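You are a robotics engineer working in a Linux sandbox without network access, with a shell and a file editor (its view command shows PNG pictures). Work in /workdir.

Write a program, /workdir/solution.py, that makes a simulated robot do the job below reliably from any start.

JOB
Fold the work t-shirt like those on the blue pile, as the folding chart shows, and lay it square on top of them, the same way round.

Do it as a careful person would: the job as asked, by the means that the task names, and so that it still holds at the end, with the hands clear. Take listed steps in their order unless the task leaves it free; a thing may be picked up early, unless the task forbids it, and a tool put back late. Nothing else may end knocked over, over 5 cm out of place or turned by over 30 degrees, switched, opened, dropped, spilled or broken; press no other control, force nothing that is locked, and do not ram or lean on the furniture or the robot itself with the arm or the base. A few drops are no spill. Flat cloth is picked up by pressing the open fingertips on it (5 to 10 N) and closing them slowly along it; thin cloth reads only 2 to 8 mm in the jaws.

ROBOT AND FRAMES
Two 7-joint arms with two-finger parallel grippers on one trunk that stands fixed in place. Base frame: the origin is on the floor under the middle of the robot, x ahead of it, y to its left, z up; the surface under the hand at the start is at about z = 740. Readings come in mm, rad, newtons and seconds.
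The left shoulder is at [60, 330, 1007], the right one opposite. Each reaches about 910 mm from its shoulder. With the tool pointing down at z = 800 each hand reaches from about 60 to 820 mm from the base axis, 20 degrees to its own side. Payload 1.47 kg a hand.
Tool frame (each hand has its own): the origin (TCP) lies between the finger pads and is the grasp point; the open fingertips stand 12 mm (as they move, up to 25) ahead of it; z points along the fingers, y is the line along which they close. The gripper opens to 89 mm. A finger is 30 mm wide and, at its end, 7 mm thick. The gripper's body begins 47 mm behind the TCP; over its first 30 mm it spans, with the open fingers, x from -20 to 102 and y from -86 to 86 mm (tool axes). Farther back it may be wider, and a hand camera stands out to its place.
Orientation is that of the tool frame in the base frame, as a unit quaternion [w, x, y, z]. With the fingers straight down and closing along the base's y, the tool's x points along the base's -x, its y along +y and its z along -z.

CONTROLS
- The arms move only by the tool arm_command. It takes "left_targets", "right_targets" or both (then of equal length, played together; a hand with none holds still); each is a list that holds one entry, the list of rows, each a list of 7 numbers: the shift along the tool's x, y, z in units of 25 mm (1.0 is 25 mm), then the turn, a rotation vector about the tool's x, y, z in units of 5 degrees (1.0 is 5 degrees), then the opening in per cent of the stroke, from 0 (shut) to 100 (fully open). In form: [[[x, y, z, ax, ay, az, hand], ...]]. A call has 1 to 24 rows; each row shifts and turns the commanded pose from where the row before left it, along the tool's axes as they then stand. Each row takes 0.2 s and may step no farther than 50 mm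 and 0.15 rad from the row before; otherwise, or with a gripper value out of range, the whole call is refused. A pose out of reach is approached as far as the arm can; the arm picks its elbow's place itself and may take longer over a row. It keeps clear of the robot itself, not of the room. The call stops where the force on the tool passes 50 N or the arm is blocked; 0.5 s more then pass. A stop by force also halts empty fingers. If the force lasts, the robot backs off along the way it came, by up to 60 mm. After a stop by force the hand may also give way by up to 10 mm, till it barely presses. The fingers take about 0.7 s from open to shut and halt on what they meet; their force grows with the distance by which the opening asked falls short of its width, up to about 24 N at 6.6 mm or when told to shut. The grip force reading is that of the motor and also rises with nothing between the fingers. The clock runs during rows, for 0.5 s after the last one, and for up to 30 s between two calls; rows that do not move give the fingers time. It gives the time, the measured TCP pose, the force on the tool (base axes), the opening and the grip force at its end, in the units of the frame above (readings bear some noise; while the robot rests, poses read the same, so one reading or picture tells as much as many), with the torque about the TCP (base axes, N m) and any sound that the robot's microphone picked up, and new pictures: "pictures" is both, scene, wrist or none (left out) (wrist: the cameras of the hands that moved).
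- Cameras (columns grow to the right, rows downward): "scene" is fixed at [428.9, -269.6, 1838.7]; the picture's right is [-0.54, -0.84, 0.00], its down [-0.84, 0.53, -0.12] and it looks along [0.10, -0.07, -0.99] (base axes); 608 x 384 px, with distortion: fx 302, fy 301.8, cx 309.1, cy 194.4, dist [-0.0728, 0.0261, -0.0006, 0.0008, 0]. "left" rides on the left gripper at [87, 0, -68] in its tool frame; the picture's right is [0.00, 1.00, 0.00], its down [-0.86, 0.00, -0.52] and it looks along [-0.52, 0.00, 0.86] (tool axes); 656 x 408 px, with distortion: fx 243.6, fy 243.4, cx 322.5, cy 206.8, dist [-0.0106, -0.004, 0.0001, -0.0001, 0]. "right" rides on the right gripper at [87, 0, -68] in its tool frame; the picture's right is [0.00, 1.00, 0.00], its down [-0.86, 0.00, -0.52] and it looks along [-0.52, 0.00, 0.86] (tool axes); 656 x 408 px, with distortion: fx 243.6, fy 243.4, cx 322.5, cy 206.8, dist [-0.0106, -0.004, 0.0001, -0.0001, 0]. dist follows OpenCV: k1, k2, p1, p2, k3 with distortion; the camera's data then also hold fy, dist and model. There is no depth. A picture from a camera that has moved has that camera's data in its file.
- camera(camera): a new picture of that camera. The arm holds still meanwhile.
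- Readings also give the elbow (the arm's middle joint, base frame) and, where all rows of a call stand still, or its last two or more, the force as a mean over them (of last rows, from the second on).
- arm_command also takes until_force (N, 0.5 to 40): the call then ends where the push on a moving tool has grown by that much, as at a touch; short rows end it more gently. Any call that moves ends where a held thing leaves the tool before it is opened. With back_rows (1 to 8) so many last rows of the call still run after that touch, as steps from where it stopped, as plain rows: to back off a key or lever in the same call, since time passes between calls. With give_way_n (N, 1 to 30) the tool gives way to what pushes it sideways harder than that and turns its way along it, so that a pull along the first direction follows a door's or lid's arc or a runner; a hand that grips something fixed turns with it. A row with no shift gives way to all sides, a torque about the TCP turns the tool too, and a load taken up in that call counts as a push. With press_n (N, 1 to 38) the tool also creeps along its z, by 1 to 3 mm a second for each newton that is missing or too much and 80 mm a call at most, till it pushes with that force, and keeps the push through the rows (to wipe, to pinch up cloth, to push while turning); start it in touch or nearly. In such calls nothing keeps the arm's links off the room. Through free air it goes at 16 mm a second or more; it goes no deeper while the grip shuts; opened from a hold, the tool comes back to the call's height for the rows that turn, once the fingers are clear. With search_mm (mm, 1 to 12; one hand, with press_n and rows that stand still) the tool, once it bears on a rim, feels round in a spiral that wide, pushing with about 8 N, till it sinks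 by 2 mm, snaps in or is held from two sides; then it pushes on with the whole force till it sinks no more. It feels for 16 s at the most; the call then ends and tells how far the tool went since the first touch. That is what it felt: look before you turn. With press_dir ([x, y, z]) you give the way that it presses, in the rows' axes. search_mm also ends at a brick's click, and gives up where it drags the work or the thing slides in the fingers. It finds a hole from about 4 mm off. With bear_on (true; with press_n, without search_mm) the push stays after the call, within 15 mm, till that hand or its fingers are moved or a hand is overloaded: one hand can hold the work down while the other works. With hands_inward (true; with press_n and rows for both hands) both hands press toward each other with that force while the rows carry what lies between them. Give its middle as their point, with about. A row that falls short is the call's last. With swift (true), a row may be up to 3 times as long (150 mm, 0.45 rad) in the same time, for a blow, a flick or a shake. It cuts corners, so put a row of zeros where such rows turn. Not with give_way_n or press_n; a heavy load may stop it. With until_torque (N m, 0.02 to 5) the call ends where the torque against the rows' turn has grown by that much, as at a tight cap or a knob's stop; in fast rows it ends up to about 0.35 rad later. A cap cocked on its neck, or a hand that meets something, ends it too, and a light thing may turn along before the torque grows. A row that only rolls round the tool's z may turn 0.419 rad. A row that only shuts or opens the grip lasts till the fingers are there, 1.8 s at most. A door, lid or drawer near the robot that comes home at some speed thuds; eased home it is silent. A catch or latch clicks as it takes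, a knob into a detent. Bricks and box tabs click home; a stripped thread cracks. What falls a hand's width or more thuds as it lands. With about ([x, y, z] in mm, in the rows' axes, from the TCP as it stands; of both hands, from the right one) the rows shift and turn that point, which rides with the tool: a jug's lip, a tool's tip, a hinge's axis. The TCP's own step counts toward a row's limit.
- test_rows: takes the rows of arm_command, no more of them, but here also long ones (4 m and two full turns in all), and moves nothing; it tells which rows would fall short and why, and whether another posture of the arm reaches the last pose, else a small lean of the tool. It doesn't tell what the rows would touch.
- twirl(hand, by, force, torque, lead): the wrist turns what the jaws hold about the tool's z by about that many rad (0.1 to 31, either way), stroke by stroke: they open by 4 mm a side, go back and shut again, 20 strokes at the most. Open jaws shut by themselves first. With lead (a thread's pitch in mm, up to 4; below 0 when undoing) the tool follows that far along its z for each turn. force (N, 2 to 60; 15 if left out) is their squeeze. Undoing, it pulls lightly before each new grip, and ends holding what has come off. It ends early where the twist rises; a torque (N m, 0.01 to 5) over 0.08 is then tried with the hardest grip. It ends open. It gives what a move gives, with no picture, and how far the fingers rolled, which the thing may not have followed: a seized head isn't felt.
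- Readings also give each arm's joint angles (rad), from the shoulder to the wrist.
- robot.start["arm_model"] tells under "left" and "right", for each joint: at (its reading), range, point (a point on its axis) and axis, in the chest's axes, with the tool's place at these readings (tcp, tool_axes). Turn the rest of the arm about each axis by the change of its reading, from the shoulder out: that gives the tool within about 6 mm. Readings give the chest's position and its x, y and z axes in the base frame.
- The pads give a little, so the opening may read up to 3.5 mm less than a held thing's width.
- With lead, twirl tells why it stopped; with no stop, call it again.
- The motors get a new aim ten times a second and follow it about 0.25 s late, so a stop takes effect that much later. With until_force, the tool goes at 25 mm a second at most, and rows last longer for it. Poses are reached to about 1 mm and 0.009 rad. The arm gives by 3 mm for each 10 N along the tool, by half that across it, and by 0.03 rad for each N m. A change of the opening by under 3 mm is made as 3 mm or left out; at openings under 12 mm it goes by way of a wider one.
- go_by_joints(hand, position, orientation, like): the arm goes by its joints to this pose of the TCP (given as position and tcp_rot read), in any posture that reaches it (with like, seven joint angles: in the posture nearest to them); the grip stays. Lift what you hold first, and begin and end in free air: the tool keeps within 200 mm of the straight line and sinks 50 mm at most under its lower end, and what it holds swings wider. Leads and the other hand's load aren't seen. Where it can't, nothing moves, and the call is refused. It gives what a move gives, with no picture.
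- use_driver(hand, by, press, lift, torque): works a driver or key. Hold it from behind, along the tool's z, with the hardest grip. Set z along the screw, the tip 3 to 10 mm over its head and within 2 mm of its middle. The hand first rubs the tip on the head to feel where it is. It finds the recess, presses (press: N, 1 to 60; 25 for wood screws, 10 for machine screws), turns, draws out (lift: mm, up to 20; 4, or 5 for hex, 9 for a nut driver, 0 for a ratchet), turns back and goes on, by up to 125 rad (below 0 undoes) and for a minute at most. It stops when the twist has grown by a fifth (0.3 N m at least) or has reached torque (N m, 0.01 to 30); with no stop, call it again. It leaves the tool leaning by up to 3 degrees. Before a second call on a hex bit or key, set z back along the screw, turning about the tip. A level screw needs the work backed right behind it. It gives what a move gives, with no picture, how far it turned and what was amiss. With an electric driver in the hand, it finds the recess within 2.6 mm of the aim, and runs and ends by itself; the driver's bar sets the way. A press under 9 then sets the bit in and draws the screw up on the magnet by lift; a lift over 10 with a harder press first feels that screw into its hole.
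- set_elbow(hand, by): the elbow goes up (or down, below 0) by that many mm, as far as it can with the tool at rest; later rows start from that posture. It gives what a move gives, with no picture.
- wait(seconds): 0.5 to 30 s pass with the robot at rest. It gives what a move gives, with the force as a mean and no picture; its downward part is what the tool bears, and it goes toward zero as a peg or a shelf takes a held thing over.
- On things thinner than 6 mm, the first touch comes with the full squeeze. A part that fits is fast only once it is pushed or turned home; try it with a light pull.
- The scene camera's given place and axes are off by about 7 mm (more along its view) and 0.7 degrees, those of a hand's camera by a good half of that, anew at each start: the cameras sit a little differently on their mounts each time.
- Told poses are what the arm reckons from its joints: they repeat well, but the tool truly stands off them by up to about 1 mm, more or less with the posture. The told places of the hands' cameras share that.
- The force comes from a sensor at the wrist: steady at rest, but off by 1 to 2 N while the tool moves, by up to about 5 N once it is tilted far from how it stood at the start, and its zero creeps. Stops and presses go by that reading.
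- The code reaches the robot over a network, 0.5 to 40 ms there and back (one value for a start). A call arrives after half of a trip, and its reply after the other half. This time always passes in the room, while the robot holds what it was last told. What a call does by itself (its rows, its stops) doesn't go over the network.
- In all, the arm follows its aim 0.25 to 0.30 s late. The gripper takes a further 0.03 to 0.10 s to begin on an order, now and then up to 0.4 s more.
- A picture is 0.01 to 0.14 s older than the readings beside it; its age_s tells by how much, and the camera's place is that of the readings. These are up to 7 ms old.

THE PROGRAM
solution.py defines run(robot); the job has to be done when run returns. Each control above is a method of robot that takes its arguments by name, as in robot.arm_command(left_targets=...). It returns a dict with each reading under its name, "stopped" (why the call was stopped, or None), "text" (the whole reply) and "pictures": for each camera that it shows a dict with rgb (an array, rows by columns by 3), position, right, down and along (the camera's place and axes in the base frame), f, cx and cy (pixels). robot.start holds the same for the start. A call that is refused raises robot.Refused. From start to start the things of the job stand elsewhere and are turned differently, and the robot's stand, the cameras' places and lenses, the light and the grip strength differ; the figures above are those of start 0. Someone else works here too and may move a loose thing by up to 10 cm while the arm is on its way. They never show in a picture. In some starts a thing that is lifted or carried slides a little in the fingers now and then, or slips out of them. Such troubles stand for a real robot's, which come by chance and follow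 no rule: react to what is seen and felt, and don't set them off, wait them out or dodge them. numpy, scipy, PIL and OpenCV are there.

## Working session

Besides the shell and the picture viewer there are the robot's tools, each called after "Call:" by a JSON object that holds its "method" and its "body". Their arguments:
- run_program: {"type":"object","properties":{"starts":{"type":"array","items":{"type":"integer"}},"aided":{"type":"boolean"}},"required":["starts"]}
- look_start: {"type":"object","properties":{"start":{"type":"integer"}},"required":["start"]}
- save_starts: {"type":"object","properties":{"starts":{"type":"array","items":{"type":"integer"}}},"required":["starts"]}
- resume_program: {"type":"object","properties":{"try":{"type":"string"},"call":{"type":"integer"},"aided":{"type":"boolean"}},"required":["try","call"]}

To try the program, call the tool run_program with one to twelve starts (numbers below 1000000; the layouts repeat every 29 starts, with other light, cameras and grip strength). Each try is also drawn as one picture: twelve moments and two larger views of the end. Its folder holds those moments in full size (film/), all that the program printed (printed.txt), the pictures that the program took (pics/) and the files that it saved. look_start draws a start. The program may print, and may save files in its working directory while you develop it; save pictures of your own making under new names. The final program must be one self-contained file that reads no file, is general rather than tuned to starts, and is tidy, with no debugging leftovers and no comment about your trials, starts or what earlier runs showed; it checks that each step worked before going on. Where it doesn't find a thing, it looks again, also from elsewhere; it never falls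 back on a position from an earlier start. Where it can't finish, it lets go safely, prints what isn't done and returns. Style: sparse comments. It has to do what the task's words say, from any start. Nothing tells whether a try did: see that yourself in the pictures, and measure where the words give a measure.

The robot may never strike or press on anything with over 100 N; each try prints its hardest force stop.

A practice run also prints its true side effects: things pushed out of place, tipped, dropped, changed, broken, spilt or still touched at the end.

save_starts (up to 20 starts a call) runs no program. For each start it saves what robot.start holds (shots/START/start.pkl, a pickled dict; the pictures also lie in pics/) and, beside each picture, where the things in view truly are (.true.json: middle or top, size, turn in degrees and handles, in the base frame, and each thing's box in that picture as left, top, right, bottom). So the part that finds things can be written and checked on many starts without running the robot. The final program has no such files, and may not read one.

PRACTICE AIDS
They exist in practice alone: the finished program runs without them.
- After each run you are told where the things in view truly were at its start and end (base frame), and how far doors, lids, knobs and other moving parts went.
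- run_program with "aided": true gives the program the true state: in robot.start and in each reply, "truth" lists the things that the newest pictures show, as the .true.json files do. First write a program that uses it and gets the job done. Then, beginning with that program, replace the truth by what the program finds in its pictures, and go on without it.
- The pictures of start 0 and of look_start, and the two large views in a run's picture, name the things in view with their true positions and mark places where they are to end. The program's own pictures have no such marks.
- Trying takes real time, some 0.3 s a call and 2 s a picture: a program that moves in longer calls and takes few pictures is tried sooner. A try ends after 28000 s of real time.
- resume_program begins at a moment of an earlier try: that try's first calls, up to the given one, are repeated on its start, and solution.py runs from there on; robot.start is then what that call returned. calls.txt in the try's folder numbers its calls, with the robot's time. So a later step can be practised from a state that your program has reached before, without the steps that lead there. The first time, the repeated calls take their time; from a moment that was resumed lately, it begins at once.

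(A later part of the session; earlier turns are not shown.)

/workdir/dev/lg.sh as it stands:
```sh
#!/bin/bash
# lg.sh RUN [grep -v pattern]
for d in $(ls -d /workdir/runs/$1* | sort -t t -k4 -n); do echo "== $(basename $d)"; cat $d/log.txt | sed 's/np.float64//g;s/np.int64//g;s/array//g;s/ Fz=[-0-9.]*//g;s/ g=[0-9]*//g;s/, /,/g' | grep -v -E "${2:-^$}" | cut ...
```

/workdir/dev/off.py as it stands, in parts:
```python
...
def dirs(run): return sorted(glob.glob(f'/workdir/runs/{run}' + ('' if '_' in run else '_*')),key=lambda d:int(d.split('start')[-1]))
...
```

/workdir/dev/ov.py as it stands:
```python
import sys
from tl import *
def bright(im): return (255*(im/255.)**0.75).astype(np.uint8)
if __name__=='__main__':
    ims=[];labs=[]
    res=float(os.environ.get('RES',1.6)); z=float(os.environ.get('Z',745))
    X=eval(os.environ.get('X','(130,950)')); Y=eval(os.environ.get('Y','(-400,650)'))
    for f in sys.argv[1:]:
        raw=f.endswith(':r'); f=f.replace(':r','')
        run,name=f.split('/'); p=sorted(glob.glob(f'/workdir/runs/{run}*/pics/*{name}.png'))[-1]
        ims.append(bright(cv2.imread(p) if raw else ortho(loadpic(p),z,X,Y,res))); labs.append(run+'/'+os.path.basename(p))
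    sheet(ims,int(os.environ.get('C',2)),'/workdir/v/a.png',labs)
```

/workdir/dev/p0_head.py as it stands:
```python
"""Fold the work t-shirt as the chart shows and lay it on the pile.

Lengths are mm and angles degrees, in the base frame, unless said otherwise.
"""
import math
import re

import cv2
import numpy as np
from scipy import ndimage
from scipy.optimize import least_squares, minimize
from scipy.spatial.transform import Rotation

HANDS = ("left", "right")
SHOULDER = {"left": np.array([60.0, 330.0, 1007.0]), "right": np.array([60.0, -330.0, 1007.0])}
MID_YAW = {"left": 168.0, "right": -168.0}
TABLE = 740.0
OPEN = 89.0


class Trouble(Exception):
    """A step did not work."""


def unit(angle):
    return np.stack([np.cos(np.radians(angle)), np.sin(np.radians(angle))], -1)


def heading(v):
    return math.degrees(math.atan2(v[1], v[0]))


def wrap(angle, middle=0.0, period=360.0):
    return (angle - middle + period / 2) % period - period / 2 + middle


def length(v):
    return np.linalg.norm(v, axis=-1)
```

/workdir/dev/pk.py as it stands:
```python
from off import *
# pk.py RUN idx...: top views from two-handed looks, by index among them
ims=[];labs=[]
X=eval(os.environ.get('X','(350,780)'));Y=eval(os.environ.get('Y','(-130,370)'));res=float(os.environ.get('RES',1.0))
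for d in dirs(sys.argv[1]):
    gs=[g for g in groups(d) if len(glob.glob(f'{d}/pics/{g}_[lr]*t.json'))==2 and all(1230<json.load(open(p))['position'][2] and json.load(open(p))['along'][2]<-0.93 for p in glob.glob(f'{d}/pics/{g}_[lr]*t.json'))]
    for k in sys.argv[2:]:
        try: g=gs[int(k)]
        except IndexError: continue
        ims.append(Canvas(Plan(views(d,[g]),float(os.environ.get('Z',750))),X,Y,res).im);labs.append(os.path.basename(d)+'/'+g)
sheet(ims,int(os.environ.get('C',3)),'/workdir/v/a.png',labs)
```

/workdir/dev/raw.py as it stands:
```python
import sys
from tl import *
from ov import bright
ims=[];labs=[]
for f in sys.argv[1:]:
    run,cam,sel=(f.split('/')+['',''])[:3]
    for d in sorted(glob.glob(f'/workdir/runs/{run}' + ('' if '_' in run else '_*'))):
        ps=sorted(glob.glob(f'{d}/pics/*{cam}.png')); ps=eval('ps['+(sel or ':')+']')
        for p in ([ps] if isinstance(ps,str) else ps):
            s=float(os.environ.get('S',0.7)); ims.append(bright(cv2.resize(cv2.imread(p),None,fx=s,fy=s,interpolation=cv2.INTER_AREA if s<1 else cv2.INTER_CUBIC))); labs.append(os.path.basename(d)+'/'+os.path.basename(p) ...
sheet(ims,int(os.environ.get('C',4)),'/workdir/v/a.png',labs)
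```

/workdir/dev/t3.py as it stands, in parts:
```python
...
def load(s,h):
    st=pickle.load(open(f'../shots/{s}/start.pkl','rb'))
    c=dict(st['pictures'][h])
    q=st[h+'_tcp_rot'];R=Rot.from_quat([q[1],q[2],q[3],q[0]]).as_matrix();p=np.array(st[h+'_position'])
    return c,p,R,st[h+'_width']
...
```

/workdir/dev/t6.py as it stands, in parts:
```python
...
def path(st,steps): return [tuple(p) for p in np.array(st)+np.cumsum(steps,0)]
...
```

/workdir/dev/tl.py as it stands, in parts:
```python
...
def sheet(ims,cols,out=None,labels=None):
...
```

```bash
cd /workdir/dev; W=250 ./lg.sh 035_start1105 "push "; W=190 ./lg.sh 035 "push |hang|laid|look|drag|   T |^pile|^lay|^grips|^side|^sleeve|^half|^flat|^hem|^collar|pushed|lifted|^up|^shut     t=([0-9]?[0-9]|1[0-7].) |^centred|^edges|^down|^placed|^carried|^on pile" | cut -c1-150; python3 fin2.py 035
```

```text
== 035_start1105
layout 1105 (1,105,80,70,0,(30,5.0,45))
grips [741. 117.] 30 0.7 [(([502.,239.]),314,(0)),(([ 733.,-152.]),-44,(30))]
shut     t=22 real=61 l w=4.1 miss=5.4 | r w=3.2 miss=6.4 [[718,17,771],[456,81,790],[738,-272,741],[397,267,742]] [707,80,742] 797.0 0.43
lay 505 -148.72590549989263 435.02409450010737 1358.75 226.89769117277655
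hang     t=31 real=193 l w=4.1 miss=1.3 | r w=3.2 miss=0.7 [[711,-94,768],[269,-108,784],[232,-120,1246],[767,-92,1282]] [495,-174,1278] 1377.0 0.13
laid     t=38 real=288 l w=4.1 miss=1.7 | r w=2.7 miss=1.8 [[715,-105,741],[280,-97,708],[232,417,650],[809,375,741]] [491,354,746] 776.0 0.78
look     t=45 real=328 l w=88.3 miss=1.0 | r w=88.8 miss=1.2 [[715,-105,741],[281,-97,707],[285,400,602],[809,375,741]] [491,354,746] 776.0 0.77
laid [514. 532.] 87.3 0.96
lack {-128: 64,128: 76}
  ! t=55.5 stops so far: 1,the hardest at 50 N
  ! t=55.5 stopped in row 24 (right hand): the force on the tool passed its limit at 50 N (the readings are from after the stop); the commanded pose is now the measured one
   stop left [381.3,455.7,779.6] [-0.1,0.2,-0.1] [-0.07,0.01,0.0] [-1.31,-0.02,0.95,2.7,-0.03,0.44,-0.34] [107.9,343.0,1300.9] [[385. 515. 780.]]
   stop right [364.3,91.2,769.2] [-0.4,0.5,0.5] [-0.06,-0.04,0.0] [-1.05,-1.12,1.8,2.1,1.52,1.14,0.0] [-29.1,-71.0,1123.1] [[365.  84. 766.]]
 "solution.py",line 918,in run
    main(robot)
    ~~~~^^^^^^^
  File "solution.py",line 870,in main
    F,mask,depth = open_yoke(W,F,128,746.5,10)
                     ~~~~~~~~~^^^^^^^^^^^^^^^^^^^^^^
  File "solution.py",line 706,in open_yoke
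    A.move(*legs)
    ~~~~~~^^^^^^^
  File "solution.py",line 163,in move
    raise Trouble("a move was stopped: " + self.reply["stopped"])
<run_path>.Trouble: a move was stopped: stopped in row 24 (right hand): the force on the tool passed its limit at 50 N (the readings are from after the stop); the commanded pose is now the measured one

== 035_start1100
lack {-128: 76,128: 76}
lack {-128: 26,128: 13}
lack {-128: 7,128: 11}
packet   t=202 real=1159 l w=86.4 miss=1.0 | r w=86.7 miss=0.8 [[622,236,748],[522,230,772],[597,144,749],[510,144,753]] [538,267,742] 791.0 0.28
length [(340.0),(344.0),(338.0)]
corner [-113.   22.] 0 [ 0. -0.]
corner [111.  22.] 0 [ 0. -0.]
shut     t=217 real=1285 l w=10.9 miss=12.3 | r w=11.5 miss=8.5 [[628,158,773],[508,204,782],[596,139,748],[511,135,754]] [530,195,753] 816.0 0.21
== 035_start1101
lack {-128: 79,128: 69}
lack {-128: 67,128: 17}
lack {-128: 17,128: 15}
packet   t=190 real=1127 l w=88.8 miss=1.3 | r w=88.8 miss=0.5 [[621,202,753],[479,231,758],[592,155,757],[496,146,752]] [545,270,742] 784.0 0.3
length [(376.0),(380.0),(371.0)]
corner [-111.   22.] 0 [ 0. -0.]
corner [113.  22.] 0 [ 0. -0.]
shut     t=204 real=1236 l w=11.2 miss=11.6 | r w=11.5 miss=9.5 [[622,151,787],[470,144,785],[592,150,758],[499,138,751]] [541,188,758] 798.0 0.23
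== 035_start1102
lack {-128: 79,128: 74}
lack {-128: 35,128: 10}
lack {-128: 13,128: 10}
packet   t=198 real=1163 l w=89.0 miss=0.9 | r w=87.7 miss=0.6 [[638,236,749],[514,259,749],[609,136,749],[544,145,760]] [561,284,742] 787.0 0.28
length [(364.0),(364.0),(351.0)]
corner [-110.   22.] 0 [ 0. -0.]
corner [108.  22.] 0 [ 0. -0.]
shut     t=211 real=1275 l w=12.8 miss=8.9 | r w=13.4 miss=9.8 [[646,195,785],[502,213,751],[609,132,749],[545,140,762]] [563,209,757] 809.0 0.23
== 035_start1103
lack {-128: 74,128: 76}
lack {-128: 22,128: 20}
lack {-128: 9,128: 20}
packet   t=199 real=1171 l w=88.8 miss=1.1 | r w=88.8 miss=1.1 [[641,355,748],[511,348,746],[609,276,751],[509,257,749]] [563,378,742] 789.0 0.27
length [(350.0),(350.0),(338.0)]
corner [-105.  348.] 0 [-0.  0.]
corner [108. 337.] 0 [-0.  0.]
shut     t=212 real=1295 l w=9.9 miss=10.9 | r w=9.1 miss=12.2 [[643,352,748],[511,348,745],[609,276,753],[509,257,749]] [563,379,742] 789.0 0.25
  ! t=231.4 stops so far: 1
  ! t=231.4 stopped in row 9 (right hand): the arm was blocked (arm near the robot's body); the commanded pose is now the measured one
   stop left [160.7,-126.3,881.0] [-1.1,-0.8,2.5] [0.12,-0.12,0.01] [1.18,0.09,0.18,2.2,-0.03,0.84,2.98] [82.0,254.0,1293.9] [[ 156. -123.  929.]]
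   stop right [186.5,-335.1,874.5] [-0.4,0.9,-0.3] [-0.11,-0.05,-0.02] [0.19,-1.03,-0.24,3.01,-0.17,1.44,-1.47] [-158.0,-385.0,1202.1] [[ 182. -335.  
)
    ~~~~~~~~~~~~^^^^^^^^^^^^^^^^^^^^^^^^^^^^^^^^^^^^^^^^^^^^^^^^^^^^^^^^^^
  File "solution.py",line 580,in smooth_off
    self.arms.move(gone(0,z) | {"rows": 3},gone(follow,z) | {"step": 22},gone(follow + 10,z + 90))
    ~~~~~~~~~~~~~~^^^^^^^^^^^^^^^^^^^^^^^^^^^^^^^^^^^^^^^^^^^^^^^^^^^^^^^^^^^^^^^^^^^^^^^^^^^^^^^^^^^^^
  File "solution.py",line 163,in move
    raise Trouble("a move was stopped: " + self.reply["stopped"])
<run_path>.Trouble: a move was stopped: stopped in row 9 (right hand): the arm was blocked (arm near the robot's body); the commanded pose is now the 

== 035_start1104
lack {-128: 77,128: 77}
lack {-128: 41,128: 19}
lack {-128: 7,128: 19}
packet   t=199 real=1165 l w=86.5 miss=0.9 | r w=88.8 miss=0.4 [[654,339,748],[502,361,751],[608,260,750],[530,247,746]] [574,370,742] 783.0 0.28
length [(350.0),(354.0),(343.0)]
corner [-115.  347.] 0 [-0.  0.]
corner [113. 342.] 0 [-0.  0.]
shut     t=211 real=1240 l w=8.9 miss=10.7 | r w=9.2 miss=8.0 [[654,337,748],[502,360,751],[608,260,751],[530,247,746]] [574,370,742] 788.0 0.25
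== 035_start1105
lack {-128: 64,128: 76}
  ! t=55.5 stops so far: 1,the hardest at 50 N
  ! t=55.5 stopped in row 24 (right hand): the force on the tool passed its limit at 50 N (the readings are from after the stop); the commanded pose i
   stop left [381.3,455.7,779.6] [-0.1,0.2,-0.1] [-0.07,0.01,0.0] [-1.31,-0.02,0.95,2.7,-0.03,0.44,-0.34] [107.9,343.0,1300.9] [[385. 515. 780.]]
   stop right [364.3,91.2,769.2] [-0.4,0.5,0.5] [-0.06,-0.04,0.0] [-1.05,-1.12,1.8,2.1,1.52,1.14,0.0] [-29.1,-71.0,1123.1] [[365.  84. 766.]]
 "solution.py",line 918,in run
    main(robot)
    ~~~~^^^^^^^
  File "solution.py",line 870,in main
    F,mask,depth = open_yoke(W,F,128,746.5,10)
                     ~~~~~~~~~^^^^^^^^^^^^^^^^^^^^^^
  File "solution.py",line 706,in open_yoke
    A.move(*legs)
    ~~~~~~^^^^^^^
  File "solution.py",line 163,in move
    raise Trouble("a move was stopped: " + self.reply["stopped"])
<run_path>.Trouble: a move was stopped: stopped in row 24 (right hand): the force on the tool passed its limit at 50 N (the readings are from after th

== 035_start1106
lack {-128: 70,128: 69}
lack {-128: 29,128: 9}
lack {-128: 0,128: 9}
packet   t=192 real=1187 l w=86.7 miss=1.0 | r w=86.7 miss=0.7 [[639,240,747],[493,257,750],[585,143,760],[505,150,760]] [566,272,742] 787.0 0.28
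length [(355.0),(354.0),(340.0)]
corner [-110.   22.] 0 [ 0. -0.]
corner [114.  22.] 10 [6. 0.]
shut     t=204 real=1283 l w=13.9 miss=10.3 | r w=9.2 miss=8.3 [[641,198,774],[487,241,778],[586,143,759],[505,149,760]] [569,232,752] 789.0 0.25
moved    t=254 real=1741 l w=88.7 miss=0.6 | r w=88.7 miss=1.0 [[573,-35,806],[557,-168,809],[423,-70,808],[418,-165,809]] [574,-117,806] 840.0 0.27
pull [(0),(0)]
shut     t=264 real=1824 l w=2.4 miss=3.9 | r w=2.7 miss=4.2 [[571,-34,806],[555,-169,812],[422,-70,808],[418,-165,809]] [572,-118,809] 845.0 0.27
pulled   t=266 real=1859 l w=2.4 miss=1.2 | r w=2.7 miss=2.0 [[572,-34,807],[556,-169,808],[430,-69,808],[431,-165,810]] [577,-122,800] 854.0 0.25
after    t=274 real=1904 l w=88.7 miss=0.9 | r w=88.7 miss=1.8 [[574,-34,805],[555,-168,812],[432,-70,807],[440,-164,815]] [585,-120,800] 846.0 0.26
== 035_start1107
lack {-128: 70,128: 75}
lack {-128: 18,128: -7}
packet   t=184 real=1104 l w=87.1 miss=1.0 | r w=88.8 miss=0.5 [[637,380,748],[503,372,746],[604,249,749],[520,272,746]] [557,394,742] 793.0 0.27
length [(346.0),(352.0),(338.0)]
corner [-109.  346.] 0 [-0.  0.]
corner [110. 337.] 0 [-0.  0.]
shut     t=195 real=1183 l w=8.4 miss=11.3 | r w=8.0 miss=11.6 [[637,378,748],[502,370,747],[604,249,749],[520,272,746]] [557,394,742] 787.0 0.25
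035_start1100 corners [[-103, -4, 17], [102, -20, 3], [146, 307, 15], [-143, 299, 41]] neck [-6. 57.] mid [  4. 163.] top 60.0
035_start1101 corners [[-159, 332, 19], [-118, 7, 4], [129, 35, 15], [131, 354, 11]] neck [-14.  45.] mid [ -6. 194.] top 38.0
035_start1102 corners [[-144, 320, 20], [-133, 19, 4], [138, 17, 6], [144, 326, 23]] neck [ 2. 12.] mid [  2. 178.] top 42.0
035_start1104 corners [[-146, 365, 12], [-155, 45, 23], [155, 40, 22], [134, 357, 16]] neck [-14.  22.] mid [ -4. 198.] top 34.0
035_start1106 corners [[-145, 302, 32], [-133, 19, -2], [159, 30, 4], [148, 323, 13]] neck [ 1. 11.] mid [  2. 175.] top 41.0
035_start1107 corners [[-122, 355, 15], [-124, 22, 14], [163, 65, 6], [127, 371, 8]] neck [17. 29.] mid [  5. 204.] top 38.0
```

View /workdir/v/a.png

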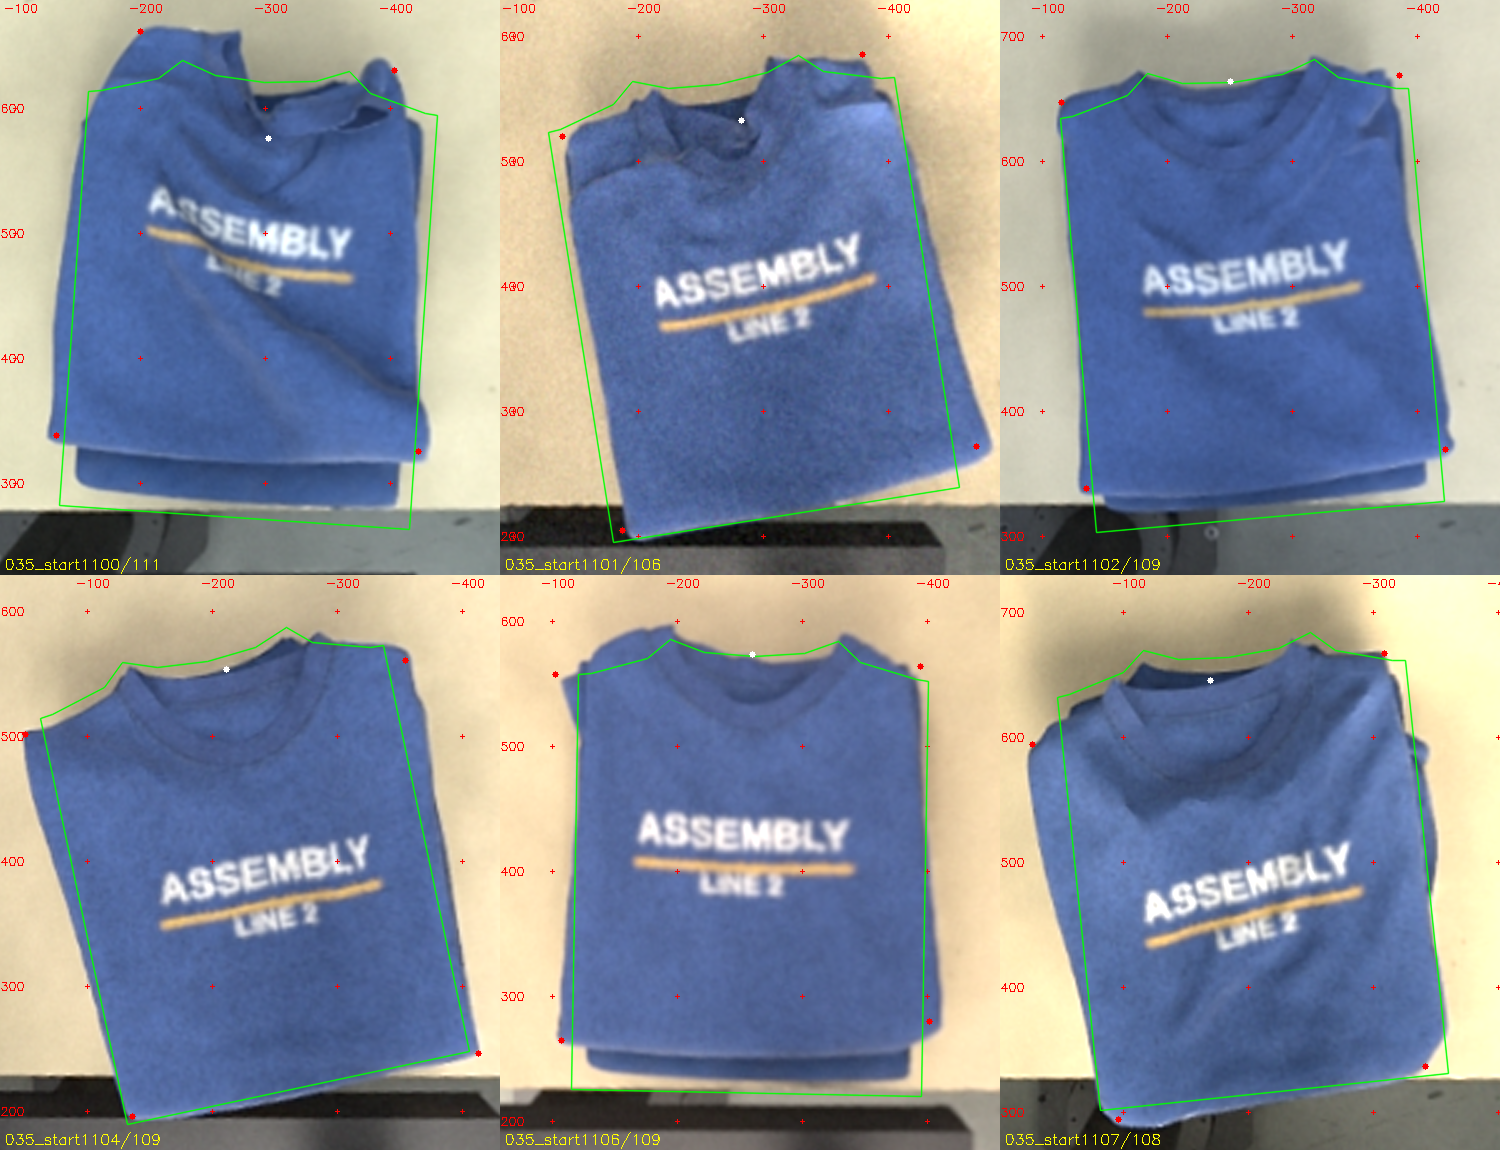

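```bash
cd /workdir/dev; RES=1.1 X="(340,760)" Y="(-130,440)" C=3 python3 pk.py 035 -1; cp ../v/a.png ../v/b.png; RES=1.6 X="(350,780)" Y="(-200,580)" C=3 python3 pk.py 035 -2
```

```text
(no output)
```

View /workdir/v/b.png

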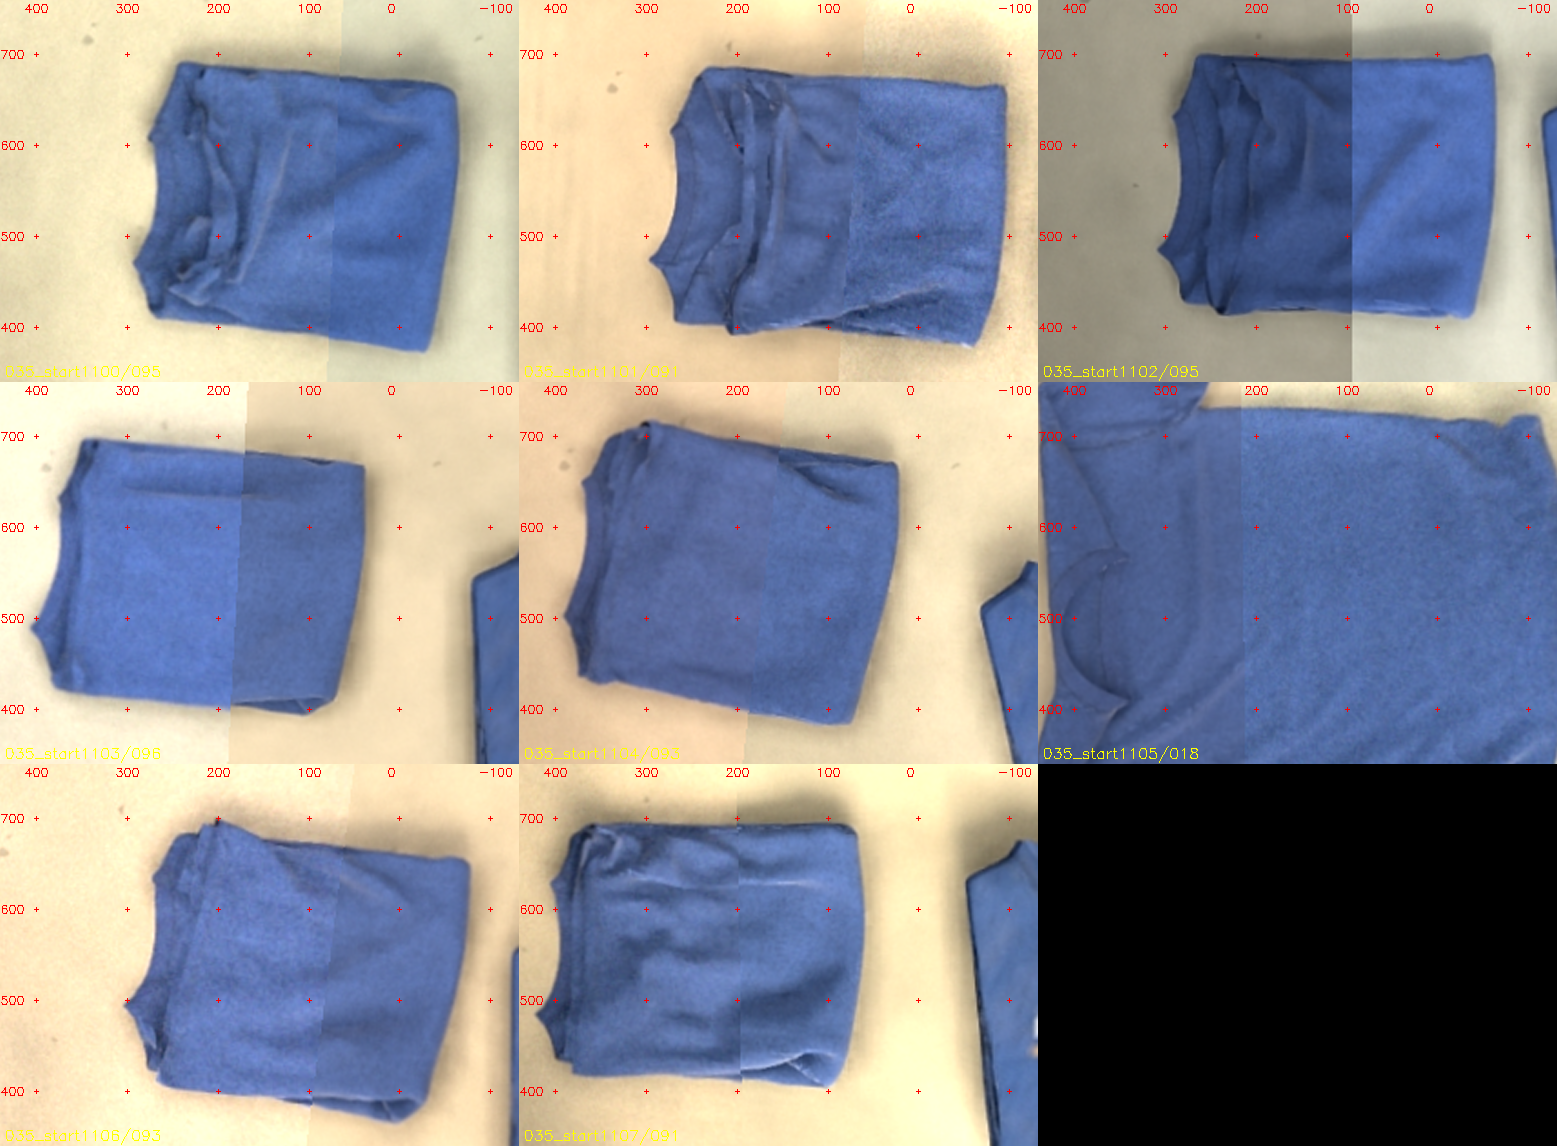

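View /workdir/v/a.png

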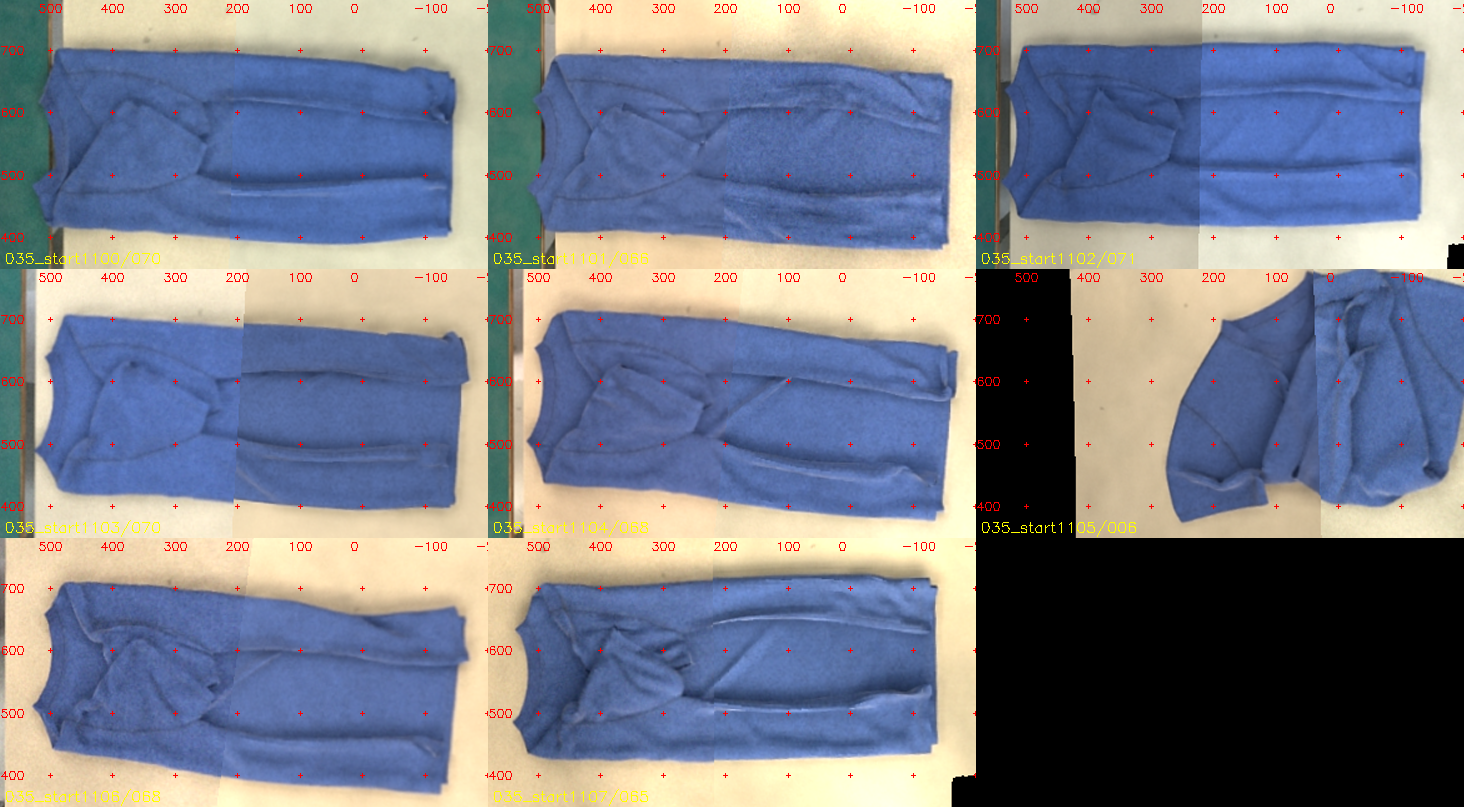

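```bash
cd /workdir/dev; C=4 S=0.62 python3 raw.py 035_start1103/left/-3: 035_start1103/right/-3:-2 035_start1104/left/-5:-2 035_start1104/right/-4:-3 035_start1107/left/-5:-2 035_start1107/right/-4:-3 035_start1102/left/-5:-2 035_start1102/right/-4:-3 035_start1100/left/-5:-2 035_start1100/right/-4:-3; cp ../v/a.png ../v/b.png; python3 - <<'E'
from off import *
from ov import bright
ims=[];labs=[]
for d in dirs('035'):
    ps=sorted(glob.glob(d+'/pics/*_left.png'))
    ps=[p for p in ps if json.load(open(p[:-3]+'json'))['along'][2]>-0.5]
    for p in ps[:2]:
        im=cv2.imread(p)[::-1,::-1][120:280,170:500]
        ims.append(bright(cv2.resize(im,None,fx=2.3,fy=2.3,interpolation=cv2.INTER_CUBIC)));labs.append(os.path.basename(d))
sheet(ims,2,'/workdir/v/a.png',labs)
E
```

```text
(no output)
```

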